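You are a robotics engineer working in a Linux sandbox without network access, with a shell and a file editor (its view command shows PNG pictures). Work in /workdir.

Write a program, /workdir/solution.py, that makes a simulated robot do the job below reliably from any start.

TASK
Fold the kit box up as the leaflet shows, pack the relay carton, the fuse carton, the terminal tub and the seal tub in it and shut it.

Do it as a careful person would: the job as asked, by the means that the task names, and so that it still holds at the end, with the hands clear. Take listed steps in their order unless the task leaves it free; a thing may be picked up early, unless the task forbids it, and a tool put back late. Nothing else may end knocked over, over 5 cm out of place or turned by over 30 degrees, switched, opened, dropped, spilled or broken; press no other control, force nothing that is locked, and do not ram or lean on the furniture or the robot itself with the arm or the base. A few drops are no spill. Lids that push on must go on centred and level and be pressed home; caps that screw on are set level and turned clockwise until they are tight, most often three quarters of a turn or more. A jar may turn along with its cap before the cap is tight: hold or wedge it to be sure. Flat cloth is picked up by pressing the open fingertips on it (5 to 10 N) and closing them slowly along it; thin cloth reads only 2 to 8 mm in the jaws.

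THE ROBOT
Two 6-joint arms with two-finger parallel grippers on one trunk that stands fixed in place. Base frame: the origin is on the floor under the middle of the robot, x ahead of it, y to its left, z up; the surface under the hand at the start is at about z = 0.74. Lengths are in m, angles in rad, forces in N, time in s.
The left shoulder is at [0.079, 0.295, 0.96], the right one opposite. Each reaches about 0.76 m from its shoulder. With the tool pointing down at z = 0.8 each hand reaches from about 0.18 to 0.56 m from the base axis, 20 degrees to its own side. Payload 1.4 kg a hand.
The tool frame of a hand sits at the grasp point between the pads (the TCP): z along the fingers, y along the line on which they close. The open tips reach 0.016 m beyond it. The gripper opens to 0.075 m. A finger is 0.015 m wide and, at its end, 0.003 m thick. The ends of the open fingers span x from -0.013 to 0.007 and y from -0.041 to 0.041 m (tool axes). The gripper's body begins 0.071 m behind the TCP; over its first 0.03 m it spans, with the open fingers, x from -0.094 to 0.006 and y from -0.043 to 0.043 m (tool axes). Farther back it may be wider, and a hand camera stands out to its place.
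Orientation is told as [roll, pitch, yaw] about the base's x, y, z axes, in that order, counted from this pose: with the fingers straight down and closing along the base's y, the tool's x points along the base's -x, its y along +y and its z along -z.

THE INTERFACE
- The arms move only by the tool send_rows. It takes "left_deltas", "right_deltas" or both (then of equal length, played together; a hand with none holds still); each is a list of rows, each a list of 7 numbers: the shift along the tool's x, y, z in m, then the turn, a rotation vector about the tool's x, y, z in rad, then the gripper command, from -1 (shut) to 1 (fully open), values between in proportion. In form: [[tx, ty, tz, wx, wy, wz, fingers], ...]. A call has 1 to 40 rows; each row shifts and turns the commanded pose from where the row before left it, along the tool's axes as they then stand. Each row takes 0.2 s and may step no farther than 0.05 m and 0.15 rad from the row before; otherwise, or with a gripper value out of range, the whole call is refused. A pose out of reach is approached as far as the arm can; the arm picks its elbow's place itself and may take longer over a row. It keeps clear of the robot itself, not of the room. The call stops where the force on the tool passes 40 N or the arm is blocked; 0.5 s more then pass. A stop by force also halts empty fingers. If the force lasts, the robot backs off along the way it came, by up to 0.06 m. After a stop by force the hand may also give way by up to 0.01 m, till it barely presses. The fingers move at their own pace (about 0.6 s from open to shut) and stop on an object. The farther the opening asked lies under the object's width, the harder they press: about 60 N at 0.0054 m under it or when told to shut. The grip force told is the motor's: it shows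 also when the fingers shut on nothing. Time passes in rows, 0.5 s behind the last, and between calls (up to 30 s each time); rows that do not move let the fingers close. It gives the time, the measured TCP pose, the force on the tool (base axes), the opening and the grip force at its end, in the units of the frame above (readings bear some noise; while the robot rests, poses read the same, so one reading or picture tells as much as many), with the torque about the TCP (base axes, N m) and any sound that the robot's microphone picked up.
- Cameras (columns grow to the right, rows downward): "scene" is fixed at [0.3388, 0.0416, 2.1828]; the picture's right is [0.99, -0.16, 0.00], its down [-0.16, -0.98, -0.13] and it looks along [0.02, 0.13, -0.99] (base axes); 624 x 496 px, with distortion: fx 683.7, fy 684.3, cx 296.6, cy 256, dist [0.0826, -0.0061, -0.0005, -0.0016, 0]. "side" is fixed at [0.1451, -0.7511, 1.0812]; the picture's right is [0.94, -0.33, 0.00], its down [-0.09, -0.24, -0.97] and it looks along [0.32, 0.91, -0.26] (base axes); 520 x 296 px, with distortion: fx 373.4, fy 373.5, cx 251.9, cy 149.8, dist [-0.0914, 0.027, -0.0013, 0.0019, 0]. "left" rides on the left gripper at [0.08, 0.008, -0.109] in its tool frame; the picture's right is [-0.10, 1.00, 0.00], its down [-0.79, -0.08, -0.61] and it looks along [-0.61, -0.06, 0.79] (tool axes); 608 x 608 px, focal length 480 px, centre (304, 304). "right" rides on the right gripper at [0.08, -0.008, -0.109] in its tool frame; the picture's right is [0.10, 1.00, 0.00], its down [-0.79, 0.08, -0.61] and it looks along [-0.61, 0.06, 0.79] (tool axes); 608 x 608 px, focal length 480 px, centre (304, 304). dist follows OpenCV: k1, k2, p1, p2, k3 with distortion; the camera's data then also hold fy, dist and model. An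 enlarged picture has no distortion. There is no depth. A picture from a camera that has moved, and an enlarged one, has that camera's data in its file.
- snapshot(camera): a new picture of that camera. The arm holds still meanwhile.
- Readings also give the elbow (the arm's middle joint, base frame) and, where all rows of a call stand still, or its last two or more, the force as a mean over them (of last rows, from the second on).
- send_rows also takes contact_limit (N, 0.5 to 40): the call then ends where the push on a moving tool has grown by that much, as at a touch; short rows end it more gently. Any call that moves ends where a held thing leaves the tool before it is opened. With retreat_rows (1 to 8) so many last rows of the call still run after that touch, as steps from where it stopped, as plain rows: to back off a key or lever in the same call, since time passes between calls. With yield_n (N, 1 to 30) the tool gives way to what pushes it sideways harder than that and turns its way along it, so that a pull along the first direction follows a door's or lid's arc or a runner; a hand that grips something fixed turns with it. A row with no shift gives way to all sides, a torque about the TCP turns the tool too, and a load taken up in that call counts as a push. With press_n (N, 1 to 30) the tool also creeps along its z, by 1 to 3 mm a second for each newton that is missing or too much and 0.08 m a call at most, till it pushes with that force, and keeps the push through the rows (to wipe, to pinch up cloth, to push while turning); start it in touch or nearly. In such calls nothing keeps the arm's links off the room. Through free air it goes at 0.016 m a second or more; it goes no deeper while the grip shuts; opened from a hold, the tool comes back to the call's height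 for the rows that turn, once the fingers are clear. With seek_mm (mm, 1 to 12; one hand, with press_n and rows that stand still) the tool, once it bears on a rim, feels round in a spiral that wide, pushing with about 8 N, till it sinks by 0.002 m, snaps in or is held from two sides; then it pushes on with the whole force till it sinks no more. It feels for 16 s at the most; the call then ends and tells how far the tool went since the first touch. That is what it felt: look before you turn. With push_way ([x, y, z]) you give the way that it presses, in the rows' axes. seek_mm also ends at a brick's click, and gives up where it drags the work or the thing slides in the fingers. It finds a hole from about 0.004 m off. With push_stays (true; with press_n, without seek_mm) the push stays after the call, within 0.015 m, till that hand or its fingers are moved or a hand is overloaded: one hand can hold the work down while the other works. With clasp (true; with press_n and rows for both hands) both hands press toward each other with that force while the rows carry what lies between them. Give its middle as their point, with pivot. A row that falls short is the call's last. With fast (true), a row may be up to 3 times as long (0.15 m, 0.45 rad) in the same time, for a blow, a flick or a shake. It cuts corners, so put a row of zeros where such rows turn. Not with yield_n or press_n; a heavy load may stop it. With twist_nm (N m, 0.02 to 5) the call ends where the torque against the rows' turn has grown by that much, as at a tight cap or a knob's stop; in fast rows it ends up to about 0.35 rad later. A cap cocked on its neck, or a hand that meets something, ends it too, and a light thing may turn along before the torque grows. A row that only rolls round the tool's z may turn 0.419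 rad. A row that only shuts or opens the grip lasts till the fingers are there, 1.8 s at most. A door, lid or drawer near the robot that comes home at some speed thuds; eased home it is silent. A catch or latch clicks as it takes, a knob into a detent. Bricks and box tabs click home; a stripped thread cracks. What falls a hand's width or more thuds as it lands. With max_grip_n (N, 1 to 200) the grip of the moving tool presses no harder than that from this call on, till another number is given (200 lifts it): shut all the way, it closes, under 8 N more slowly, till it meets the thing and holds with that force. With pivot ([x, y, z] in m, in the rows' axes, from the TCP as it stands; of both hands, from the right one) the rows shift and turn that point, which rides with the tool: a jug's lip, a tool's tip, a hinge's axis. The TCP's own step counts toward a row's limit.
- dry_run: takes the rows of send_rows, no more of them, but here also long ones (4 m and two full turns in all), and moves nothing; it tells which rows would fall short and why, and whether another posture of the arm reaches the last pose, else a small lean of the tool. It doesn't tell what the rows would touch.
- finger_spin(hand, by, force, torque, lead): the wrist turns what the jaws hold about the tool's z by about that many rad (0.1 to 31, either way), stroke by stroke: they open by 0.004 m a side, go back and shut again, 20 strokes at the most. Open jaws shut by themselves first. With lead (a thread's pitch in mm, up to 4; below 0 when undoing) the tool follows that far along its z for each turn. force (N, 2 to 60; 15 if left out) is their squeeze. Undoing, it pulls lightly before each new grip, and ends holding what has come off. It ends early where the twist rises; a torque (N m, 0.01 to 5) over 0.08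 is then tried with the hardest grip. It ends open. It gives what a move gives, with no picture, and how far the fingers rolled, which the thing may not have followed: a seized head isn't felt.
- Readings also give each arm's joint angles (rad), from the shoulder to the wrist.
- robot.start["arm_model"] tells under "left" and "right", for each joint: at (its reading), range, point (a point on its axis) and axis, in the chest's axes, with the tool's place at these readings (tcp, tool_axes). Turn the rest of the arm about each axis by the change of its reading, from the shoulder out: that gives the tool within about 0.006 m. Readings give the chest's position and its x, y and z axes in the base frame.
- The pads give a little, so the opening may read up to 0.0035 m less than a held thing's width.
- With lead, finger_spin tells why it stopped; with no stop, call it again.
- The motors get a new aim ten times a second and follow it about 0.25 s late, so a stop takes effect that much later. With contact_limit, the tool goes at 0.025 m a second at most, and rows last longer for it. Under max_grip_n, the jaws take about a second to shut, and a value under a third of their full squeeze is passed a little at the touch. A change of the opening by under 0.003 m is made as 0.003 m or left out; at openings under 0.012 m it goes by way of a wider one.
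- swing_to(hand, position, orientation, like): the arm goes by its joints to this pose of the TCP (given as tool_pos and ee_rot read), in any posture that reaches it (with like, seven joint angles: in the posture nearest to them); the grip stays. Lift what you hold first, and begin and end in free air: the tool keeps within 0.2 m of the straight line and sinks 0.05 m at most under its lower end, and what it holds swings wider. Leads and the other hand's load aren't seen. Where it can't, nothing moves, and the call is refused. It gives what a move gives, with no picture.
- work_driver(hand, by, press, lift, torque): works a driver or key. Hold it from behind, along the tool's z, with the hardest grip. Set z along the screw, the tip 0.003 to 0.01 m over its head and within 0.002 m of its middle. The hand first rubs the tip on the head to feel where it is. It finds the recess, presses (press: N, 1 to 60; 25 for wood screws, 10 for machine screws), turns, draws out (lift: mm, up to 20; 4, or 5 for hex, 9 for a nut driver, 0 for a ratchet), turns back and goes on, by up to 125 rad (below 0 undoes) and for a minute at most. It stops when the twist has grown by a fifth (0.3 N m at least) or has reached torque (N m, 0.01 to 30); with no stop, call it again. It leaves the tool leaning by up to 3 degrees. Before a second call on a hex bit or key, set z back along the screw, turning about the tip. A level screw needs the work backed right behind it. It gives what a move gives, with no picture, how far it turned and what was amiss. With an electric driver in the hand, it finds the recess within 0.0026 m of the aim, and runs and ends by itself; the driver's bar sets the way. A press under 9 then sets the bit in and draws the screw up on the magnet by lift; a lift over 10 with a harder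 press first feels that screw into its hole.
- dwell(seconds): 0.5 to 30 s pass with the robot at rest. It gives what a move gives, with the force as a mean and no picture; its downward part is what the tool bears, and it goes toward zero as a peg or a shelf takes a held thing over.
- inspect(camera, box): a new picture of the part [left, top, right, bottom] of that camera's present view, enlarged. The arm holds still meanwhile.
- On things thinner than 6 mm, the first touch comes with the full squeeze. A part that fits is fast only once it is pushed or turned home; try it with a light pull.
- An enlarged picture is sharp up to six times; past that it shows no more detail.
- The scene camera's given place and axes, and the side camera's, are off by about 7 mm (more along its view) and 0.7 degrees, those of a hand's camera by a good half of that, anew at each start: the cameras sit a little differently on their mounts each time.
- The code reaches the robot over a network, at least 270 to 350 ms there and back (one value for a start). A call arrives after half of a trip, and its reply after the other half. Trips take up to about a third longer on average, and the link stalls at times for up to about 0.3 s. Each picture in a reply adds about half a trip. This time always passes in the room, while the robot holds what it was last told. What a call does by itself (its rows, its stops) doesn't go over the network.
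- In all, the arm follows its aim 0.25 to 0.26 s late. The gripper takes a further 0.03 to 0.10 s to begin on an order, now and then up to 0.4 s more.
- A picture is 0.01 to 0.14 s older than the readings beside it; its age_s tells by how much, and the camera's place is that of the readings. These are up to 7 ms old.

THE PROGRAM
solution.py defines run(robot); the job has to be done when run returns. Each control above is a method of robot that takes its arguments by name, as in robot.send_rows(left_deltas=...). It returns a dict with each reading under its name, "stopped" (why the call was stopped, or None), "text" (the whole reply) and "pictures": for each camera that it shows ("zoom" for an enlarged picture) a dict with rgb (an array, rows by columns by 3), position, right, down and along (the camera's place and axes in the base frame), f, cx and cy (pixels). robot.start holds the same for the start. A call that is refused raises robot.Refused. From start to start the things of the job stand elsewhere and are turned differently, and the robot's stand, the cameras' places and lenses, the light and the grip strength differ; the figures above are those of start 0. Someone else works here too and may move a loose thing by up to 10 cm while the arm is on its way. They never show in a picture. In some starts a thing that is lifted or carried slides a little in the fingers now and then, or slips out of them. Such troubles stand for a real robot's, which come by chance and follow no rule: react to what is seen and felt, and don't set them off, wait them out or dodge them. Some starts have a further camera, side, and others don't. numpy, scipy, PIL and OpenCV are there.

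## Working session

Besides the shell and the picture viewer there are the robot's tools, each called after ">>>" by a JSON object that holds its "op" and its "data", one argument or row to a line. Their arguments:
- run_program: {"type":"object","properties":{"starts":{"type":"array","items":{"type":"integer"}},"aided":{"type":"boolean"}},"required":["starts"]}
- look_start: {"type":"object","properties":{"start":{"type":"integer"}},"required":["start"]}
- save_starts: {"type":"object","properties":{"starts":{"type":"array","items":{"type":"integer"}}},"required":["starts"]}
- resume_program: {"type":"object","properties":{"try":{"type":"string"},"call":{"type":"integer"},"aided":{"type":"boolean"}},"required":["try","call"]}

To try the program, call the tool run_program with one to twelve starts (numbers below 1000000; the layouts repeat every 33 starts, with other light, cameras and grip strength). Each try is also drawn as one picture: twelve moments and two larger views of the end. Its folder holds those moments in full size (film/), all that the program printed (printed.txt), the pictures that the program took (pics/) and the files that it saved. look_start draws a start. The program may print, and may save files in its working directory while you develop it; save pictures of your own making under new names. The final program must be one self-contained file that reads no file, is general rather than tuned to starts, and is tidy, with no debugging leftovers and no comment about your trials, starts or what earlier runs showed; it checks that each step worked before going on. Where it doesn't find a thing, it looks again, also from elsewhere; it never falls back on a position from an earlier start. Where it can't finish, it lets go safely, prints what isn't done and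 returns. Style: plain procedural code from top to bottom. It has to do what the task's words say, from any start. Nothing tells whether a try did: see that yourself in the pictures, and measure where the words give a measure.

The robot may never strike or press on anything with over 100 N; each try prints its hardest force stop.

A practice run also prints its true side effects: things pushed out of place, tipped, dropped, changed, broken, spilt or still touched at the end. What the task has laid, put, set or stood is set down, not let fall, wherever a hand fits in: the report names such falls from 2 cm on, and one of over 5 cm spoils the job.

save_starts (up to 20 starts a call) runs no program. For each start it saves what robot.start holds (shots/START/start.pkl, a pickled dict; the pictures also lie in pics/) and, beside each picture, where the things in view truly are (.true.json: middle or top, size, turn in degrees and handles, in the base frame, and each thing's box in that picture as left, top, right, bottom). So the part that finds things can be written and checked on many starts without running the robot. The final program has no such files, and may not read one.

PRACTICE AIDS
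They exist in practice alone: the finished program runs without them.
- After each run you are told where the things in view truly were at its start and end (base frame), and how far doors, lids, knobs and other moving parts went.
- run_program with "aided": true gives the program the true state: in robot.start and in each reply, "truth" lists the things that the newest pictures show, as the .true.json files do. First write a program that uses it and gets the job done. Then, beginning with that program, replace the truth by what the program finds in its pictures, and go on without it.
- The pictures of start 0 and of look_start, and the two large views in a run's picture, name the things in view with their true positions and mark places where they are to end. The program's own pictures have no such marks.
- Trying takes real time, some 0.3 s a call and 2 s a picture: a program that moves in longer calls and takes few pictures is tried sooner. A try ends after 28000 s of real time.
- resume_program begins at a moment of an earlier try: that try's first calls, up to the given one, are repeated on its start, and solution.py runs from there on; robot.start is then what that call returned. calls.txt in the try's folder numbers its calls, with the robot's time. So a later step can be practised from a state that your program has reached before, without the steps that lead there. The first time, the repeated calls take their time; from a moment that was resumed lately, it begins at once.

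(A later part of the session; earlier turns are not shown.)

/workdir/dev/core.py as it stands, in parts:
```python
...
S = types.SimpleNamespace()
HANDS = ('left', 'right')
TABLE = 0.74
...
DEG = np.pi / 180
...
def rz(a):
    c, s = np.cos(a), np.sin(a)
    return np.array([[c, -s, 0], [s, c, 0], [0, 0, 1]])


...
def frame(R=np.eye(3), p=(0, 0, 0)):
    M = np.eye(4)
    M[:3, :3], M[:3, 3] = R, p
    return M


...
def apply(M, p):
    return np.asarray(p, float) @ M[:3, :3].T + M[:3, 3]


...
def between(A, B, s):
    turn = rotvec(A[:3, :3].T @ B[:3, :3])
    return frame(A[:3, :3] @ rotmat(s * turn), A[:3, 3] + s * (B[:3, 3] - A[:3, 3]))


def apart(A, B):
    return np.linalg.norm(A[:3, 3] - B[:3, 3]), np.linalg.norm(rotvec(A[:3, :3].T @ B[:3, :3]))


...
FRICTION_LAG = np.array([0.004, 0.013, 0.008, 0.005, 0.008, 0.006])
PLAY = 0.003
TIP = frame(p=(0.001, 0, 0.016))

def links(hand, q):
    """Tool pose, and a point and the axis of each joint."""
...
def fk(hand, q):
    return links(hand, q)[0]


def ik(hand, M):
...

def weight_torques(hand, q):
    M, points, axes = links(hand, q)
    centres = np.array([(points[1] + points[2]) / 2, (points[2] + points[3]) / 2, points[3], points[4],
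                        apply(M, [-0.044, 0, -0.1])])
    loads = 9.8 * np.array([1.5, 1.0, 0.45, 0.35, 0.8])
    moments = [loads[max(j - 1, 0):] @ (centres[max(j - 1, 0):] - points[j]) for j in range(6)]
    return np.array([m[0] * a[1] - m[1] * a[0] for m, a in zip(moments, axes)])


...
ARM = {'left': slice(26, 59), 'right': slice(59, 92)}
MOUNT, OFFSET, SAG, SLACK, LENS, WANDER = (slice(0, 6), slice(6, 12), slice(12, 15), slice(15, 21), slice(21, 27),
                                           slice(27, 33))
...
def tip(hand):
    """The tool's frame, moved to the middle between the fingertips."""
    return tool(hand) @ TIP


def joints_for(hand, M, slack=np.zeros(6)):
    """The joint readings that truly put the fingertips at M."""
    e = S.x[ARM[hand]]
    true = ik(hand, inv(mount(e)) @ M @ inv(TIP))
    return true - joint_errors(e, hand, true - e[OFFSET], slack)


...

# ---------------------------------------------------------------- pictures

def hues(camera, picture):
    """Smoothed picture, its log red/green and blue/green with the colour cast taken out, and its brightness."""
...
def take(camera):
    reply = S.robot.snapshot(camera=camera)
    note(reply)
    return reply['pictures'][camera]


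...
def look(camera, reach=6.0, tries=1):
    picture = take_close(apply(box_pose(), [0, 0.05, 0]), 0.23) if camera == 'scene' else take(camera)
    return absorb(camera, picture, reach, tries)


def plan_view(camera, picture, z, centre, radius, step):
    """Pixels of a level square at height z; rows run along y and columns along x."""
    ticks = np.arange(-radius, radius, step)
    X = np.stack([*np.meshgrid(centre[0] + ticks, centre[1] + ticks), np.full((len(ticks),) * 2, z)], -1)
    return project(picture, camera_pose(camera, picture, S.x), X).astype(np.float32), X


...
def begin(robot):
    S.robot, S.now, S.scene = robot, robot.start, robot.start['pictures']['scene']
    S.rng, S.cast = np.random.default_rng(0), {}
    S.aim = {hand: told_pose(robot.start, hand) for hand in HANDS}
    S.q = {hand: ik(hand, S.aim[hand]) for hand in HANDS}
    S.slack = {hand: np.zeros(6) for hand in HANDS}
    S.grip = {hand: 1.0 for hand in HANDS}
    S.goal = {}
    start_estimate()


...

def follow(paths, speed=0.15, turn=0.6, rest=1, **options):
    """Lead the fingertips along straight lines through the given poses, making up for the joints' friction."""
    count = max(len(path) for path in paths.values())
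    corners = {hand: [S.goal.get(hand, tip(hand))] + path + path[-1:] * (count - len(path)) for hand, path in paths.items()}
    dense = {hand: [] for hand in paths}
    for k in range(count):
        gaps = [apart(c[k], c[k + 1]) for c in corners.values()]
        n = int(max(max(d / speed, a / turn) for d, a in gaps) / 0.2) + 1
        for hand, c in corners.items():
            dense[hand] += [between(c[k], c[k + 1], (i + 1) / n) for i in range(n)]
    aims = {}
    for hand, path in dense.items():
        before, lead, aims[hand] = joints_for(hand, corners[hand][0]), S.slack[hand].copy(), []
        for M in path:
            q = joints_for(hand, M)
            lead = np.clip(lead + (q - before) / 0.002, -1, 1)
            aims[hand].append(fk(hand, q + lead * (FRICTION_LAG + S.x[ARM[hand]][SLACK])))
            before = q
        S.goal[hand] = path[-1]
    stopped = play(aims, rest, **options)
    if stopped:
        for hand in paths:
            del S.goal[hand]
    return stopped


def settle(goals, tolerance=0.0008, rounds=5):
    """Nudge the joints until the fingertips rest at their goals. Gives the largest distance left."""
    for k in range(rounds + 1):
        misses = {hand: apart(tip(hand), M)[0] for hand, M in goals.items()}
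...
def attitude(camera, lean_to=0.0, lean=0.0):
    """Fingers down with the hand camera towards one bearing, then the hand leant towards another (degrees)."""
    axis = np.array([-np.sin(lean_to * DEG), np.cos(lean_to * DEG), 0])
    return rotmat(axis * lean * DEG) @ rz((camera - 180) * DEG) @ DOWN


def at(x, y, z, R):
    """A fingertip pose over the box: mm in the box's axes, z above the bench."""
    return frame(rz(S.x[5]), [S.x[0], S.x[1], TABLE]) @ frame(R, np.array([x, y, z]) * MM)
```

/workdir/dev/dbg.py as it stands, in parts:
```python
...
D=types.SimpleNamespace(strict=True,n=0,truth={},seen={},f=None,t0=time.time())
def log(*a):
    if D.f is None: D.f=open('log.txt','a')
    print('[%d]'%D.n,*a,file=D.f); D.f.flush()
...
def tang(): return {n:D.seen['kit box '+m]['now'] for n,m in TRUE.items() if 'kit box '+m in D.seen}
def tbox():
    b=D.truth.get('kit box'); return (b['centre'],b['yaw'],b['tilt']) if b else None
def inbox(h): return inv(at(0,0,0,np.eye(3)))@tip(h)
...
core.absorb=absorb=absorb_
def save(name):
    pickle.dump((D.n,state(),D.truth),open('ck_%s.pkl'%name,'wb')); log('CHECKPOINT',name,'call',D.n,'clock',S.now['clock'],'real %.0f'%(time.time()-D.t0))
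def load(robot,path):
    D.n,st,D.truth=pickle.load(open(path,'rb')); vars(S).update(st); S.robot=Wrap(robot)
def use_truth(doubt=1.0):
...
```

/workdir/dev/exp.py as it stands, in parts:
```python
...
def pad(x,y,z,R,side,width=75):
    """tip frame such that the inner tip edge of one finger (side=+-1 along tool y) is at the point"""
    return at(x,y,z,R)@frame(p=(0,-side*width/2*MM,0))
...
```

>>> {"op": "resume_program", "data": {
  "try": "011_start24",
  "call": 25,
  "aided": true
}}

```text
start 24: the program ran to its end; ended at 92 s after 27 calls; force stops 0; side effects: kit box is still touched; picture: runs/013_start24/film.png
truly, at the start (base frame, m): kit box middle [0.393, 0.037, 0.741], turned -81.0 degrees; relay carton middle [0.569, 0.239, 0.755], turned -139.0 degrees; kit box inside top [0.395, 0.038, 0.743], turned -81.0 degrees; fuse carton middle [0.562, 0.323, 0.75], turned -135.0 degrees; terminal tub middle [0.363, -0.221, 0.753], turned -41.0 degrees; seal tub middle [0.435, -0.215, 0.751], turned 36.0 degrees; kit box right front ear middle [0.321, -0.084, 0.741], turned to -0.0 degrees (shut 90.0, open 0.0); kit box right side middle [0.411, -0.069, 0.741], turned to 0.0 degrees (shut 90.0, open 0.0); kit box front wall middle [0.306, 0.023, 0.741], turned to -0.0 degrees (shut 90.0, open 0.0); kit box wall top middle [0.281, 0.019, 0.741], turned to -0.0 degrees (shut 90.0, open 0.0); kit box inner wall middle [0.257, 0.015, 0.741], turned to -0.0 degrees (shut 90.0, open 0.0); kit box right back ear middle [0.497, -0.055, 0.741], turned to 0.0 degrees (shut 90.0, open 0.0); kit box back wall middle [0.48, 0.052, 0.741], turned to -0.0 degrees (shut 90.0, open 0.0); kit box left front ear middle [0.286, 0.129, 0.741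], turned to -0.0 degrees (shut 90.0, open 0.0); kit box left side middle [0.375, 0.144, 0.741], turned to 0.0 degrees (shut 90.0, open 0.0); kit box right lid wing middle [0.581, -0.031, 0.741], turned to 0.0 degrees (shut 90.0, open 0.0)
truly, at the end (base frame, m): kit box middle [0.393, 0.035, 0.741], turned -81.0 degrees; relay carton middle [0.569, 0.239, 0.755], turned -139.0 degrees; kit box inside top [0.395, 0.036, 0.743], turned -81.0 degrees; fuse carton middle [0.562, 0.323, 0.75], turned -135.0 degrees; terminal tub middle [0.363, -0.221, 0.753], turned -41.0 degrees; seal tub middle [0.435, -0.215, 0.751], turned 36.0 degrees; kit box right side middle [0.41, -0.071, 0.742], turned to 0.6 degrees (shut 90.0, open 0.0); kit box left side middle [0.376, 0.142, 0.742], turned to 0.0 degrees (shut 90.0, open 0.0); kit box right back ear middle [0.496, -0.058, 0.742], turned to 0.0 degrees (shut 90.0, open 0.0); kit box left back ear middle [0.463, 0.156, 0.742], turned to 0.0 degrees (shut 90.0, open 0.0); kit box left front ear middle [0.287, 0.128, 0.742], turned to -0.0 degrees (shut 90.0, open 0.0); kit box right front ear middle [0.321, -0.085, 0.742], turned to 0.0 degrees (shut 90.0, open 0.0); kit box back wall middle [0.48, 0.049, 0.741], turned to 0.0 degrees (shut 90.0, open 0.0); kit box front wall middle [0.306, 0.022, 0.742], turned to 0.0 degrees (shut 90.0, open 0.0); kit box wall top middle [0.281, 0.018, 0.742], turned to -0.0 degrees (shut 90.0, open 0.0); kit box inner wall middle [0.257, 0.014, 0.742], turned to -0.0 degrees (shut 90.0, open 0.0)
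truly, parts that move: kit box right front ear turns from 90 (shut) to 0 (open) degrees: -0 at the start, -0 to -0 on the way, 0 at the end; kit box right side turns from 90 (shut) to 0 (open) degrees: 0 at the start, 0 to 5.6 on the way, 0.6 at the end; kit box front wall turns from 90 (shut) to 0 (open) degrees: -0 at the start, -0 to -0 on the way, 0 at the end; kit box wall top turns from 90 (shut) to 0 (open) degrees: -0 at the start, -0 to -0 on the way, -0 at the end; kit box inner wall turns from 90 (shut) to 0 (open) degrees: -0 at the start, -0 to -0 on the way, -0 at the end; kit box right back ear turns from 90 (shut) to 0 (open) degrees: 0 at the start, 0 to 0 on the way, 0 at the end; kit box back wall turns from 90 (shut) to 0 (open) degrees: -0 at the start, -0 to -0 on the way, 0 at the end; kit box left front ear turns from 90 (shut) to 0 (open) degrees: -0 at the start, -0 to -0 on the way, -0 at the end
```

```bash
cd /workdir && cut -c1-150 $(ls -d runs/* | tail -1)/log.txt
```

```text
[27] look left True fit 0.86 n 443 0.1s jump [ 0.2 -0.2  0.6] box [384.8  34.2] -80.7 ([0.393, 0.037, 0.741], -81.0, 0) 
[28] left l [-49.8  -2.    4.7] F[-5.1 10.2 19.8]  ([0.393, 0.037, 0.741], -81.0, 0)
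[30] look right True fit 0.84 n 415 0.1s jump [-0.1 -0.3 -0.3] box [384.7  34.1] -80.7 ([0.393, 0.037, 0.741], -81.0, 0) 
[36] down 25 [136.6  -0.7   1.5] F [ 1.2 -1.3  6.5]  ([0.393, 0.037, 0.741], -81.0, 0)
[37] in [129.4  -0.7   1.7] F [ 3.7 -5.1  3.6]  ([0.393, 0.037, 0.741], -81.0, 0)
[38] in [128.4  -0.8   1.5] F [ 6.8 -6.2  5.6]  ([0.393, 0.036, 0.741], -81.0, 0)
[39] a5 [128.6  -0.5   1.8] F [ 4.4  1.6 -0.7]  ([0.393, 0.036, 0.741], -81.0, 0)
[40] a10 [128.6  -0.7   2.3] F [ 5.5 -2.6 -1.5]  ([0.393, 0.036, 0.741], -81.0, 0)
[41] a14 [128.7  -0.9   2.3] F [ 5.7 -1.2 -1.2] rside=1 ([0.393, 0.036, 0.741], -81.0, 0)
[42] a18 [128.4  -0.7   3.5] F [ 6.1 -2.4 -2.6] rside=2 ([0.393, 0.036, 0.741], -81.0, 0)
[43] a22 [128.6  -0.8   4.2] F [ 6.1  1.3 -3.3] rside=3 ([0.393, 0.036, 0.741], -81.0, 0)
[44] a26 [128.6  -0.9   4.5] F [ 5.4 -0.3 -3.7] rside=4 ([0.393, 0.036, 0.741], -81.0, 0)
[45] a30 [128.1  -0.9   6. ] F [ 6.2  0.2 -3.3] rside=6 ([0.393, 0.036, 0.741], -81.0, 0)
[46] a35 [102.8  -3.   18. ] F [-0.5  1.4 -1.8]  ([0.393, 0.036, 0.741], -81.0, 0)
[47] a40 [97.2 -3.4 22.5] F [ 0.9 -0.9 -1.6]  ([0.393, 0.036, 0.741], -81.0, 0)
[48] a45 [94.5 -2.7 24. ] F [-0.  -2.  -0.6]  ([0.393, 0.036, 0.741], -81.0, 0)
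[49] a50 [91.4 -1.1 26.8] F [ 0.2 -0.2 -1.7]  ([0.393, 0.036, 0.741], -81.0, 0)
[51] away [145.6   0.2  22.7] F [-1.2  3.1 -1.8]  ([0.393, 0.036, 0.741], -81.0, 0)
[52] away [145.6   0.2  22.7] F [-1.2  3.1 -1.8]  ([0.393, 0.035, 0.741], -81.0, 0)
```

```bash
cd /workdir && cat > tools/kfit.py <<'EOF'
import sys,glob,pickle; sys.path.insert(0,'/workdir/dev')
from core import *
np.set_printoptions(precision=3,suppress=True,linewidth=170)
L=[];T=[]
for f in sorted(glob.glob('runs/01[123]*/ov/*.pkl')):
    cam,p,a,kw,st,seen=pickle.load(open(f,'rb'))
    for h in HANDS:
        q=st['q'][h]; lag=ik(h,st['aim'][h])-q
        M,pts,ax=links(h,q)
        F=np.array(st['now'][h+'_wrist_force']); Tq=np.array(st['now'][h+'_ft_torque'])
        tau=-(np.cross(ax,M[:3,3]-pts)@F+ax@Tq)
        L.append(lag);T.append(tau)
L=np.array(L);T=np.array(T)
for j in range(6):
    A=np.c_[L[:,j],np.ones(len(L))]; c=np.linalg.lstsq(A,T[:,j],rcond=None)[0]
    print(j,c,np.std(T[:,j]-A@c),np.abs(L[:,j]).max())
EOF
python3 tools/kfit.py
```

```text
0 [53.684 -0.104] 0.3330000079585398 0.028404665857065248
1 [52.546 -0.228] 0.8870635047295644 0.07865920256469372
2 [66.21  -0.261] 0.6149310013693629 0.020491154401712564
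3 [ 8.115 -0.314] 0.7171023784599744 0.09580422922827814
4 [15.495  0.026] 0.15031879034410855 0.0420924765990176
5 [ 5.948 -0.003] 0.06804198416518015 0.015513514972241849
```

```bash
cd /workdir && python3 - <<'EOF'
import re
s=open('dev/core.py').read()
s=s.replace('''PLAY = 0.003
''','''STIFFNESS = np.array([60.0, 60, 70, 10, 14, 8])
PLAY = 0.003
''')
s=s.replace('''def weight_torques(hand, q):''','''def push_torques(hand, q, force):
    """The joint torques with which the fingertips push with this force."""
    M, points, axes = links(hand, q)
    return np.cross(axes, apply(M, TIP[:3, 3]) - points) @ force


def weight_torques(hand, q):''')
s=s.replace('''def follow(paths, speed=0.15, turn=0.6, rest=1, **options):
    """Lead the fingertips along straight lines through the given poses, making up for the joints' friction."""
    count = max(len(path) for path in paths.values())
    corners = {hand: [S.goal.get(hand, tip(hand))] + path + path[-1:] * (count - len(path)) for hand, path in paths.items()}
    dense = {hand: [] for hand in paths}
    for k in range(count):
        gaps = [apart(c[k], c[k + 1]) for c in corners.values()]
        n = int(max(max(d / speed, a / turn) for d, a in gaps) / 0.2) + 1
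        for hand, c in corners.items():
            dense[hand] += [between(c[k], c[k + 1], (i + 1) / n) for i in range(n)]
    aims = {}
    for hand, path in dense.items():
        before, lead, aims[hand] = joints_for(hand, corners[hand][0]), S.slack[hand].copy(), []
        for M in path:
            q = joints_for(hand, M)
            lead = np.clip(lead + (q - before) / 0.002, -1, 1)
            aims[hand].append(fk(hand, q + lead * (FRICTION_LAG + S.x[ARM[hand]][SLACK])))
            before = q
        S.goal[hand] = path[-1]
''','''def follow(paths, speed=0.15, turn=0.6, rest=1, **options):
    """Lead the fingertips along straight lines through the given poses, making up for the joints' friction.

    A pose may come paired with a force (box axes) with which the fingertips are to push there.
    """
    count = max(len(path) for path in paths.values())
    corners, forces, dense = {}, {}, {hand: [] for hand in paths}
    for hand, path in paths.items():
        steps = [step if isinstance(step, tuple) else (step, (0, 0, 0)) for step in path + path[-1:] * (count - len(path))]
        corners[hand] = [S.goal.get(hand, tip(hand))] + [M for M, _ in steps]
        forces[hand] = [S.push[hand]] + [rz(S.x[5]) @ force for _, force in steps]
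    for k in range(count):
        gaps = [apart(c[k], c[k + 1]) for c in corners.values()]
        swell = max(np.linalg.norm(f[k + 1] - f[k]) for f in forces.values())
        n = int(max(swell / 20, *(max(d / speed, a / turn) for d, a in gaps)) / 0.2) + 1
        for hand, c in corners.items():
            f = forces[hand]
            dense[hand] += [(between(c[k], c[k + 1], s), f[k] + s * (f[k + 1] - f[k])) for s in np.arange(1, n + 1) / n]
    aims = {}
    for hand, path in dense.items():
        before, lead, aims[hand] = joints_for(hand, corners[hand][0]), S.slack[hand].copy(), []
        for M, force in path:
            q = joints_for(hand, M)
            lead = np.clip(lead + (q - before) / 0.002, -1, 1)
            give = push_torques(hand, q, force) / STIFFNESS
            aims[hand].append(fk(hand, q + give + lead * (FRICTION_LAG + S.x[ARM[hand]][SLACK])))
            before = q
        S.goal[hand], S.push[hand] = path[-1]
''')
s=s.replace('''    S.goal = {}
''','''    S.goal, S.push = {}, {hand: np.zeros(3) for hand in HANDS}
''')
open('dev/core.py','w').write(s)
s=open('dev/dbg.py').read()
s=s.replace('''def save(name):''','''_note=core.note
def note_(r):
    _note(r)
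    if 'left_tool_pos' in r:
        with open('lag.pkl','ab') as f: pickle.dump((D.n,dict(S.aim),dict(S.q),{k:v for k,v in r.items() if k.startswith(('left_','right_','clock'))}),f)
core.note=note=note_
def save(name):''')
s=s.replace("vars(S).update(st); S.robot","S.push={h:np.zeros(3) for h in HANDS}; vars(S).update(st); S.robot")
open('dev/dbg.py','w').write(s)
EOF
cat >> dev/exp.py <<'EOF'
def lean_of(h):
    z=-inbox(h)[:3,2]; return np.array([np.arctan2(z[0],z[2]),np.arctan2(z[1],z[2])])/DEG
def showpad(tag,h,side):
    p=(inbox(h)@frame(p=(0,side*S.now[h+'_gripper_width']/2,0)))[:3,3]*1000
    log(tag,p,'lean',lean_of(h),'F',rz(S.x[5]).T@np.array(S.now[h+'_wrist_force']),' '.join('%s=%.1f'%kv for kv in tang().items() if abs(kv[1])>=.3),tbox())
EOF
cat > solution.py <<'EOF'
import sys; sys.path.insert(0,'/workdir/dev')
from exp import *
def run(robot):
    load(robot,'/workdir/runs/011_start24/ck_cal.pkl')
    RL=attitude(-90,180,25)
    S.grip['left']=-1
    follow({'left':[at(-50,0,60,RL),at(-50,0,15,RL)]}); look('left')
    follow({'left':[at(-50,0,3,RL)]},0.05)
    for f in (5,10,15,20,25):
        follow({'left':[(at(-50,0,3,RL),(0,0,-f))]},0.05); showpad('left','left',0)
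    for lean in (8,):
        RR=attitude(-90,0,lean)
        P=lambda x,z: pad(x,0,z,RR,-1)
        follow({'right':[P(140,40),P(138,10)]}); look('right'); settle({'right':P(137,7)})
        follow({'right':[(P(137,0),(0,0,-2))]},0.03); showpad('down %d'%lean,'right',-1)
        for f in (3,6,9,12,15):
            follow({'right':[(P(129,0),(-f,0,-2))]},0.03); showpad('in','right',-1)
        for a in (0,3,6,9,12,15,20,25,30,35,40,45,50):
            c,s=np.cos(a*DEG),np.sin(a*DEG)
            follow({'right':[(P(86.5+43*c,43*s),(-15*c-2*s,0,-15*s+2*c))]},0.03); showpad('a%d'%a,'right',-1)
        take('right')
        follow({'right':[P(125,33),P(145,33)]},0.05); showpad('away','right',-1)
        S.robot.dwell(seconds=5); showpad('away','right',-1)
EOF
```

```text
(no output)
```

>>> {"op": "resume_program", "data": {
  "try": "011_start24",
  "call": 25,
  "aided": true
}}

```text
start 24: the program ran to its end; ended at 105 s after 37 calls; force stops 0; side effects: kit box is still touched; picture: runs/014_start24/film.png
truly, at the start (base frame, m): kit box middle [0.393, 0.037, 0.741], turned -81.0 degrees; relay carton middle [0.569, 0.239, 0.755], turned -139.0 degrees; kit box inside top [0.395, 0.038, 0.743], turned -81.0 degrees; fuse carton middle [0.562, 0.323, 0.75], turned -135.0 degrees; terminal tub middle [0.363, -0.221, 0.753], turned -41.0 degrees; seal tub middle [0.435, -0.215, 0.751], turned 36.0 degrees; kit box right front ear middle [0.321, -0.084, 0.741], turned to -0.0 degrees (shut 90.0, open 0.0); kit box right side middle [0.411, -0.069, 0.741], turned to 0.0 degrees (shut 90.0, open 0.0); kit box front wall middle [0.306, 0.023, 0.741], turned to -0.0 degrees (shut 90.0, open 0.0); kit box wall top middle [0.281,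 0.019, 0.741], turned to -0.0 degrees (shut 90.0, open 0.0); kit box inner wall middle [0.257, 0.015, 0.741], turned to -0.0 degrees (shut 90.0, open 0.0); kit box right back ear middle [0.497, -0.055, 0.741], turned to 0.0 degrees (shut 90.0, open 0.0); kit box back wall middle [0.48, 0.052, 0.741], turned to -0.0 degrees (shut 90.0, open 0.0); kit box left front ear middle [0.286, 0.129, 0.741], turned to -0.0 degrees (shut 90.0, open 0.0); kit box left side middle [0.375, 0.144, 0.741], turned to 0.0 degrees (shut 90.0, open 0.0); kit box right lid wing middle [0.581, -0.031, 0.741], turned to 0.0 degrees (shut 90.0, open 0.0)
truly, at the end (base frame, m): kit box middle [0.393, 0.037, 0.741], turned -81.0 degrees; relay carton middle [0.569, 0.239, 0.755], turned -139.0 degrees; kit box inside top [0.395, 0.038, 0.743], turned -81.0 degrees; fuse carton middle [0.562, 0.323, 0.75], turned -135.0 degrees; terminal tub middle [0.363, -0.221, 0.753], turned -41.0 degrees; seal tub middle [0.435, -0.215, 0.751], turned 36.0 degrees; kit box right side middle [0.41, -0.069, 0.742], turned to 0.4 degrees (shut 90.0, open 0.0); kit box left side middle [0.375, 0.144, 0.741], turned to 0.0 degrees (shut 90.0, open 0.0); kit box right back ear middle [0.497, -0.055, 0.742], turned to 0.0 degrees (shut 90.0, open 0.0); kit box left back ear middle [0.462, 0.158, 0.742], turned to 0.0 degrees (shut 90.0, open 0.0); kit box right front ear middle [0.321, -0.084, 0.742], turned to 0.0 degrees (shut 90.0, open 0.0); kit box left front ear middle [0.286, 0.129, 0.742], turned to -0.0 degrees (shut 90.0, open 0.0); kit box back wall middle [0.48, 0.052, 0.741], turned to 0.0 degrees (shut 90.0, open 0.0); kit box front wall middle [0.306, 0.023, 0.742], turned to -0.0 degrees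 (shut 90.0, open 0.0); kit box wall top middle [0.281, 0.019, 0.742], turned to -0.0 degrees (shut 90.0, open 0.0); kit box inner wall middle [0.257, 0.015, 0.742], turned to -0.0 degrees (shut 90.0, open 0.0)
truly, parts that move: kit box right front ear turns from 90 (shut) to 0 (open) degrees: -0 at the start, -0 to -0 on the way, 0 at the end; kit box right side turns from 90 (shut) to 0 (open) degrees: 0 at the start, 0 to 10.1 on the way, 0.4 at the end; kit box front wall turns from 90 (shut) to 0 (open) degrees: -0 at the start, -0 to -0 on the way, -0 at the end; kit box wall top turns from 90 (shut) to 0 (open) degrees: -0 at the start, -0 to -0 on the way, -0 at the end; kit box inner wall turns from 90 (shut) to 0 (open) degrees: -0 at the start, -0 to -0 on the way, -0 at the end; kit box right back ear turns from 90 (shut) to 0 (open) degrees: 0 at the start, 0 to 0 on the way, 0 at the end; kit box back wall turns from 90 (shut) to 0 (open) degrees: -0 at the start, -0 to -0 on the way, 0 at the end; kit box left front ear turns from 90 (shut) to 0 (open) degrees: -0 at the start, -0 to -0 on the way, -0 at the end
```

```bash
cd /workdir && cut -c1-150 $(ls -d runs/* | tail -1)/log.txt
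```

```text
[27] look left True fit 0.86 n 443 0.1s jump [ 0.2 -0.2  0.6] box [384.8  34.2] -80.7 ([0.393, 0.037, 0.741], -81.0, 0) 
[29] left [-51.3  -1.1   4.7] lean [-24.8   0.2] F [-2.3  1.2 11. ]  ([0.393, 0.037, 0.741], -81.0, 0)
[30] left [-51.   -2.    4.2] lean [-25.6   0.7] F [-4.7 -2.1 15.5]  ([0.393, 0.037, 0.741], -81.0, 0)
[31] left [-51.5  -2.1   4. ] lean [-25.8   0.7] F [-3.1 -0.1 20.5]  ([0.393, 0.037, 0.741], -81.0, 0)
[32] left [-52.3  -2.6   3.4] lean [-26.6   1.5] F [-4.   0.3 26.9]  ([0.393, 0.037, 0.741], -81.0, 0)
[33] left [-54.6  -6.3  -1.2] lean [-26.3   2.1] F [-5.4 -1.8 31.3]  ([0.393, 0.037, 0.741], -81.0, 0)
[35] look right True fit 0.88 n 431 0.1s jump [-0.8 -0.   0.4] box [384.8  34.1] -80.7 ([0.393, 0.037, 0.741], -81.0, 0) 
[41] down 8 [136.4   0.5   1. ] lean [8. 0.] F [-0.9  2.1  6.1]  ([0.393, 0.037, 0.741], -81.0, 0)
[42] in [129.6  -0.4   0.8] lean [7.9 0.3] F [ 3.9 -4.   3.1]  ([0.393, 0.037, 0.741], -81.0, 0)
[43] in [127.   -0.7   0.8] lean [7.6 0. ] F [5.4 1.5 4.5]  ([0.393, 0.037, 0.741], -81.0, 0)
[44] in [126.   -0.8   1. ] lean [ 7.5 -0. ] F [8.5 1.1 2.7]  ([0.393, 0.037, 0.741], -81.0, 0)
[45] in [124.6  -0.7   1.2] lean [ 7.3 -0.2] F [11.4 -0.5  1.3]  ([0.393, 0.037, 0.741], -81.0, 0)
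[46] in [123.5  -0.7   1.3] lean [ 6.9 -0.5] F [13.9  0.8  1.6]  ([0.393, 0.037, 0.741], -81.0, 0)
[47] a0 [123.5  -0.6   1.5] lean [ 6.6 -0.6] F [13.3  0.6 -1.7]  ([0.393, 0.037, 0.741], -81.0, 0)
[48] a3 [123.4  -0.6   2.6] lean [ 6.4 -0.5] F [13.4  2.2 -2.8] rside=1.2 ([0.393, 0.037, 0.741], -81.0, 0)
[49] a6 [123.3  -0.3   3. ] lean [ 6.5 -0.7] F [13.6  2.1 -2.5] rside=2.1 ([0.393, 0.037, 0.741], -81.0, 0)
[50] a9 [123.3  -0.2   4. ] lean [ 5.9 -0.9] F [11.9  7.7 -4.6] rside=3.3 ([0.393, 0.037, 0.741], -81.0, 0)
[51] a12 [123.1  -0.3   3.9] lean [ 5.9 -0.9] F [12.   5.9 -2. ] rside=3.4 ([0.393, 0.037, 0.741], -81.0, 0)
[52] a15 [123.1  -0.3   4. ] lean [ 5.9 -0.9] F [13.3  2.5 -2.8] rside=3.5 ([0.393, 0.037, 0.741], -81.0, 0)
[53] a20 [123.2  -0.7   4.2] lean [ 5.7 -0.9] F [15.  -2.5 -2.2] rside=4.2 ([0.393, 0.037, 0.741], -81.0, 0)
[54] a25 [123.2  -0.5   4.4] lean [ 5.4 -1.1] F [13.8  0.9 -0.9] rside=4.4 ([0.393, 0.037, 0.741], -81.0, 0)
[55] a30 [123.8  -0.8   4.7] lean [ 5.2 -1. ] F [13.9 -1.8 -1.5] rside=4.8 ([0.393, 0.037, 0.741], -81.0, 0)
[56] a35 [123.8  -1.2   6.2] lean [ 4.6 -1. ] F [14.4 -1.8 -1.2] rside=7.5 ([0.393, 0.038, 0.741], -81.0, 0)
[57] a40 [123.9  -0.7   8.1] lean [ 4.4 -0.9] F [13.9 -2.9 -1.5] rside=9.6 ([0.393, 0.038, 0.741], -81.0, 0)
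[58] a45 [123.7  -0.5   9.1] lean [ 4.  -0.9] F [14.  -2.9 -0.4] rside=10.1 ([0.393, 0.038, 0.741], -81.0, 0)
[59] a50 [124.1  -0.8   2.5] lean [ 3.5 -0.4] F [13.7 -2.3  0.8] rside=1.3 ([0.393, 0.038, 0.741], -81.0, 0)
[61] away [146.3  -0.3  29.4] lean [7.6 0. ] F [-2.2  3.8 -0.2] rside=0.4 ([0.393, 0.038, 0.741], -81.0, 0)
[62] away [146.3  -0.3  29.4] lean [7.6 0. ] F [-2.2  3.8 -0.2] rside=0.4 ([0.393, 0.037, 0.741], -81.0, 0)
```

```bash
cd /workdir && cat > solution.py <<'EOF'
import sys; sys.path.insert(0,'/workdir/dev')
from exp import *
def run(robot):
    load(robot,'/workdir/runs/011_start24/ck_cal.pkl')
    RL=attitude(-90,180,25)
    S.grip['left']=-1
    follow({'left':[at(-50,0,60,RL),at(-50,0,15,RL)]}); look('left')
    follow({'left':[at(-50,0,3,RL),(at(-50,0,3,RL),(3,0,-15))]},0.05); showpad('left','left',0)
    for lean in (10,):
        RR=attitude(-90,0,lean)
        P=lambda x,z: pad(x,0,z,RR,-1)
        follow({'right':[P(140,40),P(138,10)]}); look('right'); settle({'right':P(137,7)})
        follow({'right':[(P(137,0),(0,0,-2)),(P(129,0),(-3,0,-2)),(P(129,0),(-12,0,-1))]},0.03); showpad('in','right',-1)
        for a in (0,4,8,12,16,20,25,30,35,40,45,50,55,60):
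            c,s=np.cos(a*DEG),np.sin(a*DEG)
            b=max(a-20,0)*DEG
            follow({'right':[(P(86.5+43*c-3,43*s),(-12*np.cos(b),0,1.5-12*np.sin(b)))]},0.03); showpad('a%d'%a,'right',-1)
        take('right')
        follow({'right':[P(112,37),P(125,33),P(145,33)]},0.05); showpad('away','right',-1)
        S.robot.dwell(seconds=5); showpad('away','right',-1)
EOF
```

```text
(no output)
```

>>> {"op": "resume_program", "data": {
  "try": "011_start24",
  "call": 25,
  "aided": true
}}

```text
start 24: the program ran to its end; ended at 94 s after 28 calls; force stops 0; side effects: kit box is still touched; picture: runs/015_start24/film.png
truly, at the start (base frame, m): kit box middle [0.393, 0.037, 0.741], turned -81.0 degrees; relay carton middle [0.569, 0.239, 0.755], turned -139.0 degrees; kit box inside top [0.395, 0.038, 0.743], turned -81.0 degrees; fuse carton middle [0.562, 0.323, 0.75], turned -135.0 degrees; terminal tub middle [0.363, -0.221, 0.753], turned -41.0 degrees; seal tub middle [0.435, -0.215, 0.751], turned 36.0 degrees; kit box right front ear middle [0.321, -0.084, 0.741], turned to -0.0 degrees (shut 90.0, open 0.0); kit box right side middle [0.411, -0.069, 0.741], turned to 0.0 degrees (shut 90.0, open 0.0); kit box front wall middle [0.306, 0.023, 0.741], turned to -0.0 degrees (shut 90.0, open 0.0); kit box wall top middle [0.281, 0.019, 0.741], turned to -0.0 degrees (shut 90.0, open 0.0); kit box inner wall middle [0.257, 0.015, 0.741], turned to -0.0 degrees (shut 90.0, open 0.0); kit box right back ear middle [0.497, -0.055, 0.741], turned to 0.0 degrees (shut 90.0, open 0.0); kit box back wall middle [0.48, 0.052, 0.741], turned to -0.0 degrees (shut 90.0, open 0.0); kit box left front ear middle [0.286, 0.129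, 0.741], turned to -0.0 degrees (shut 90.0, open 0.0); kit box left side middle [0.375, 0.144, 0.741], turned to 0.0 degrees (shut 90.0, open 0.0); kit box right lid wing middle [0.581, -0.031, 0.741], turned to 0.0 degrees (shut 90.0, open 0.0)
truly, at the end (base frame, m): kit box middle [0.393, 0.037, 0.741], turned -81.0 degrees; relay carton middle [0.569, 0.239, 0.755], turned -139.0 degrees; kit box inside top [0.395, 0.037, 0.743], turned -81.0 degrees; fuse carton middle [0.562, 0.323, 0.75], turned -135.0 degrees; terminal tub middle [0.363, -0.221, 0.753], turned -41.0 degrees; seal tub middle [0.435, -0.215, 0.751], turned 36.0 degrees; kit box right side middle [0.41, -0.07, 0.747], turned to 14.5 degrees (shut 90.0, open 0.0); kit box left side middle [0.376, 0.143, 0.741], turned to 0.0 degrees (shut 90.0, open 0.0); kit box right back ear middle [0.496, -0.055, 0.747], turned to 0.0 degrees (shut 90.0, open 0.0); kit box right front ear middle [0.321, -0.084, 0.747], turned to 0.0 degrees (shut 90.0, open 0.0); kit box left back ear middle [0.462, 0.157, 0.742], turned to 0.0 degrees (shut 90.0, open 0.0); kit box left front ear middle [0.286, 0.129, 0.742], turned to -0.0 degrees (shut 90.0, open 0.0); kit box back wall middle [0.48, 0.051, 0.741], turned to 0.0 degrees (shut 90.0, open 0.0); kit box front wall middle [0.306, 0.022, 0.742], turned to 0.0 degrees (shut 90.0, open 0.0); kit box wall top middle [0.281, 0.018, 0.742], turned to -0.0 degrees (shut 90.0, open 0.0); kit box inner wall middle [0.257, 0.015, 0.742], turned to -0.0 degrees (shut 90.0, open 0.0)
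truly, parts that move: kit box right front ear turns from 90 (shut) to 0 (open) degrees: -0 at the start, -0 to -0 on the way, 0 at the end; kit box right side turns from 90 (shut) to 0 (open) degrees: 0 at the start, 0 to 35 on the way, 14.5 at the end; kit box front wall turns from 90 (shut) to 0 (open) degrees: -0 at the start, -0 to -0 on the way, 0 at the end; kit box wall top turns from 90 (shut) to 0 (open) degrees: -0 at the start, -0 to -0 on the way, -0 at the end; kit box inner wall turns from 90 (shut) to 0 (open) degrees: -0 at the start, -0 to -0 on the way, -0 at the end; kit box right back ear turns from 90 (shut) to 0 (open) degrees: 0 at the start, 0 to 0 on the way, 0 at the end; kit box back wall turns from 90 (shut) to 0 (open) degrees: -0 at the start, -0 to -0 on the way, 0 at the end; kit box left front ear turns from 90 (shut) to 0 (open) degrees: -0 at the start, -0 to -0 on the way, -0 at the end
```

```bash
cd /workdir && cut -c1-150 $(ls -d runs/* | tail -1)/log.txt
```

```text
[27] look left True fit 0.86 n 443 0.1s jump [ 0.2 -0.2  0.6] box [384.8  34.2] -80.7 ([0.393, 0.037, 0.741], -81.0, 0) 
[28] left [-50.4  -3.2   4.6] lean [-25.6   1.1] F [-8.6 -0.1 22.9]  ([0.393, 0.037, 0.741], -81.0, 0)
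[30] look right True fit 0.87 n 429 0.1s jump [-0.8 -0.3  0. ] box [384.8  34.1] -80.7 ([0.393, 0.037, 0.741], -81.0, 0) 
[36] in [125.6  -1.1   1.2] lean [ 8.7 -0.3] F [14.  -4.5  1.7]  ([0.393, 0.037, 0.741], -81.0, 0)
[37] a0 [124.7  -1.2   1.5] lean [ 8.6 -0.4] F [12.9 -1.2 -0.6]  ([0.393, 0.037, 0.741], -81.0, 0)
[38] a4 [124.5  -1.    2.3] lean [ 8.5 -0.5] F [10.8  1.2 -3.5] rside=0.4 ([0.393, 0.037, 0.741], -81.0, 0)
[39] a8 [124.5  -1.    5.2] lean [ 8.  -0.4] F [11.4  0.3 -3. ] rside=5.2 ([0.393, 0.037, 0.741], -81.0, 0)
[40] a12 [124.2  -1.4   7. ] lean [ 7.9 -0.2] F [12.1  0.7 -3.9] rside=7.5 ([0.393, 0.037, 0.741], -81.0, 0)
[41] a16 [124.   -1.1   9.9] lean [ 7.9 -0.2] F [12.9 -0.1 -2.9] rside=11.7 ([0.393, 0.037, 0.741], -81.0, 0)
[42] a20 [123.5  -1.1  12. ] lean [ 7.8 -0.1] F [11.8 -0.2 -4.1] rside=14.9 ([0.393, 0.037, 0.741], -81.0, 0)
[43] a25 [122.8  -0.8  14.6] lean [ 7.9 -0.3] F [10.8  4.3 -2.3] rside=18.1 ([0.393, 0.037, 0.741], -81.0, 0)
[44] a30 [122.6  -1.1  15.1] lean [ 7.4 -0.5] F [11.9  1.4 -2.9] rside=18.9 ([0.393, 0.037, 0.741], -81.0, 0)
[45] a35 [122.4  -1.3  16.3] lean [ 7.2 -0.5] F [11.4  0.2 -3.5] rside=20.7 ([0.393, 0.037, 0.741], -81.0, 0)
[46] a40 [121.9  -1.3  17.8] lean [ 6.5 -0.6] F [11.9 -2.1 -1.9] rside=22.9 ([0.393, 0.037, 0.741], -81.0, 0)
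[47] a45 [120.5  -1.5  20.7] lean [ 6.4 -0.4] F [10.8 -0.7 -0.5] rside=27.6 ([0.393, 0.037, 0.741], -81.0, 0)
[48] a50 [119.   -1.5  23.6] lean [ 6.2 -0.3] F [10.6 -0.1  1.2] rside=31.8 ([0.393, 0.037, 0.741], -81.0, 0)
[49] a55 [118.1  -1.7  25.2] lean [ 5.7 -0.4] F [10.7  1.5  0.7] rside=34.8 ([0.393, 0.037, 0.741], -81.0, 0)
[50] a60 [118.2  -1.8  25. ] lean [ 5.4 -0.5] F [11.7 -2.1  2.5] rside=35.0 ([0.393, 0.037, 0.741], -81.0, 0)
[52] away [145.2  -1.6  30.5] lean [9.7 0.2] F [-1.4  4.1 -0.1] rside=14.5 ([0.393, 0.037, 0.741], -81.0, 0)
[53] away [145.2  -1.6  30.5] lean [9.7 0.2] F [-1.4  4.1 -0.1] rside=14.5 ([0.393, 0.037, 0.741], -81.0, 0)
```

```bash
cd /workdir
cat > tools/kfit.py <<'EOF'
import sys,glob,pickle; sys.path.insert(0,'/workdir/dev')
from core import *
np.set_printoptions(precision=3,suppress=True,linewidth=170)
L=[];T=[]
for f in sorted(glob.glob('runs/*/lag.pkl'))[-int(sys.argv[1]):]:
    f=open(f,'rb')
    while True:
        try: n,aim,Q,now=pickle.load(f)
        except EOFError: break
        for h in HANDS:
            q=Q[h]; lag=ik(h,aim[h])-q
            M,pts,ax=links(h,q)
            F=np.array(now[h+'_wrist_force']); Tq=np.array(now[h+'_ft_torque'])
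            tau=-(np.cross(ax,M[:3,3]-pts)@F+ax@Tq)
            L.append(lag);T.append(tau)
L=np.array(L);T=np.array(T)
for j in range(6):
    A=np.c_[L[:,j],np.ones(len(L))]; c=np.linalg.lstsq(A,T[:,j],rcond=None)[0]
    print(j,c,np.std(T[:,j]-A@c),np.abs(L[:,j]).max())
EOF
python3 tools/kfit.py 2
```

```text
0 [73.528 -0.092] 0.30141550242587606 0.07930079519649158
1 [71.219  0.289] 0.7581452468442134 0.14865100608115944
2 [74.412  0.044] 0.5748587407394082 0.057822540823528445
3 [ 7.359 -0.306] 0.48678547923270765 0.14917164478187728
4 [11.043 -0.016] 0.09351215225526655 0.21213245042167841
5 [ 8.839 -0.031] 0.0905563793518161 0.07150506186569777
```

```bash
cd /workdir && sed -i 's/STIFFNESS = np.array(.*/STIFFNESS = np.array([72.0, 75, 70, 8.7, 9, 9])/' dev/core.py && cat > tools/plans.py <<'EOF'
import sys,glob,pickle,json; sys.path.insert(0,'/workdir/dev')
from core import *
class R: pass
ims=[]
for s in range(33):
    r=R(); r.start=pickle.load(open(f'shots/{s}/start.pkl','rb')); begin(r)
    p=r.start['pictures']['scene']
    u,X=plan_view('scene',p,TABLE,(0.5,0),0.65,0.004)
    im=cv2.remap(p['rgb'][:,:,::-1].copy(),u,None,cv2.INTER_LINEAR)  # rows y, cols x
    _,red,blue,light=hues('scene',p)
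    g=cv2.remap((((red<-0.13)&(red>-0.42)&(abs(blue+.17)<.2)&(light>0.6))*1.0).astype(np.float32),u,None,cv2.INTER_LINEAR)>0.5
    g=cv2.morphologyEx(g.astype(np.uint8),cv2.MORPH_OPEN,np.ones((3,3)))
    n,lab,st,_=cv2.connectedComponentsWithStats(g); g=np.isin(lab,1+np.nonzero(st[1:,4]>1500)[0])
    ys,xs=np.nonzero(g); rect=cv2.minAreaRect(X[ys,xs,:2].astype(np.float32)); c=cv2.boxPoints(rect)
    c=c[np.argsort(c[:,0])][:2]; ang=np.degrees(np.arctan((c[1,0]-c[0,0])/(c[1,1]-c[0,1]))); x0=c[0,0]-c[0,1]*np.tan(np.radians(ang))
    T=json.load(open(f'shots/{s}/pics/000_scene.true.json'))['things']; b=[t for t in T if t['name']=='kit box']
    print(s,'edge x0 %.3f ang %.0f'%(x0,ang),'y %.2f %.2f'%tuple(sorted(c[:,1])),b and (b[0]['centre'][:2],b[0]['yaw']))
    im=np.ascontiguousarray(im.transpose(1,0,2)[::-1,::-1][45:255])
    cv2.putText(im,str(s),(3,14),0,.5,(0,255,255),1); cv2.drawMarker(im,(162,int((1.15-0.4)/.004)-45),(0,0,255),0,8)
    ims.append(im)
while len(ims)%5: ims.append(ims[0]*0)
cv2.imwrite('view/plans.png',np.vstack([np.hstack(ims[i:i+5]) for i in range(0,len(ims),5)]))
EOF
python3 tools/plans.py
```

```text
0 edge x0 -0.150 ang -0 y -0.35 0.65 ([0.438, 0.017], -58.0)
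1 edge x0 0.214 ang -0 y -0.65 0.48 ([0.365, -0.138], -94.0)
2 edge x0 0.321 ang -0 y -0.56 0.61 ([0.444, 0.012], -74.0)
3 edge x0 0.206 ang 0 y -0.57 0.61 ([0.423, -0.036], -80.0)
4 edge x0 0.260 ang 0 y -0.63 0.51 ([0.365, -0.086], -95.0)
5 edge x0 0.256 ang 0 y -0.61 0.49 ([0.506, -0.106], -107.0)
6 edge x0 0.247 ang 0 y -0.52 0.63 ([0.479, -0.029], 4.0)
7 edge x0 0.238 ang 0 y -0.53 0.65 ([0.51, 0.034], 63.0)
8 edge x0 0.290 ang -0 y -0.46 0.55 ([0.429, -0.05], -77.0)
9 edge x0 0.267 ang -2 y -0.67 0.53 ([0.389, -0.026], 170.0)
10 edge x0 0.262 ang 0 y -0.65 0.53 ([0.446, -0.079], -85.0)
11 edge x0 0.185 ang -1 y -0.65 0.51 ([0.421, -0.098], -110.0)
12 edge x0 0.262 ang 0 y -0.65 0.55 ([0.395, -0.071], -67.0)
13 edge x0 0.258 ang 0 y -0.65 0.52 ([0.466, -0.166], 33.0)
14 edge x0 0.205 ang -1 y -0.65 0.51 ([0.354, -0.181], -135.0)
15 edge x0 0.145 ang -0 y -0.65 0.50 ([0.414, -0.096], -93.0)
16 edge x0 0.281 ang 1 y -0.56 0.47 ([0.447, -0.102], -82.0)
17 edge x0 0.290 ang -0 y -0.65 0.46 ([0.509, -0.171], -92.0)
18 edge x0 0.314 ang 0 y -0.64 0.55 ([0.511, -0.034], 72.0)
19 edge x0 0.259 ang 0 y -0.53 0.65 ([0.405, -0.037], -110.0)
20 edge x0 0.238 ang 0 y -0.57 0.63 ([0.426, 0.176], -131.0)
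21 edge x0 0.209 ang 1 y -0.65 0.54 ([0.379, -0.038], -118.0)
22 edge x0 0.168 ang 0 y -0.65 0.43 ([0.318, -0.168], -92.0)
23 edge x0 0.226 ang 0 y -0.54 0.65 ([0.423, 0.029], -113.0)
24 edge x0 0.246 ang -0 y -0.53 0.65 ([0.393, 0.037], -81.0)
25 edge x0 0.344 ang -21 y -0.47 0.47 ([0.471, 0.041], -94.0)
26 edge x0 0.358 ang -0 y -0.65 0.49 ([0.513, -0.129], 103.0)
27 edge x0 0.194 ang -4 y -0.55 0.46 ([0.465, -0.22], -90.0)
28 edge x0 0.196 ang 0 y -0.51 0.55 ([0.297, -0.1], -95.0)
29 edge x0 0.314 ang 0 y -0.61 0.59 ([0.449, 0.027], -107.0)
30 edge x0 0.194 ang -0 y -0.65 0.50 ([0.37, -0.126], -115.0)
31 edge x0 0.318 ang 0 y -0.65 0.50 ([0.449, -0.089], -93.0)
32 edge x0 0.254 ang -0 y -0.65 0.46 ([0.481, -0.219], -82.0)
```

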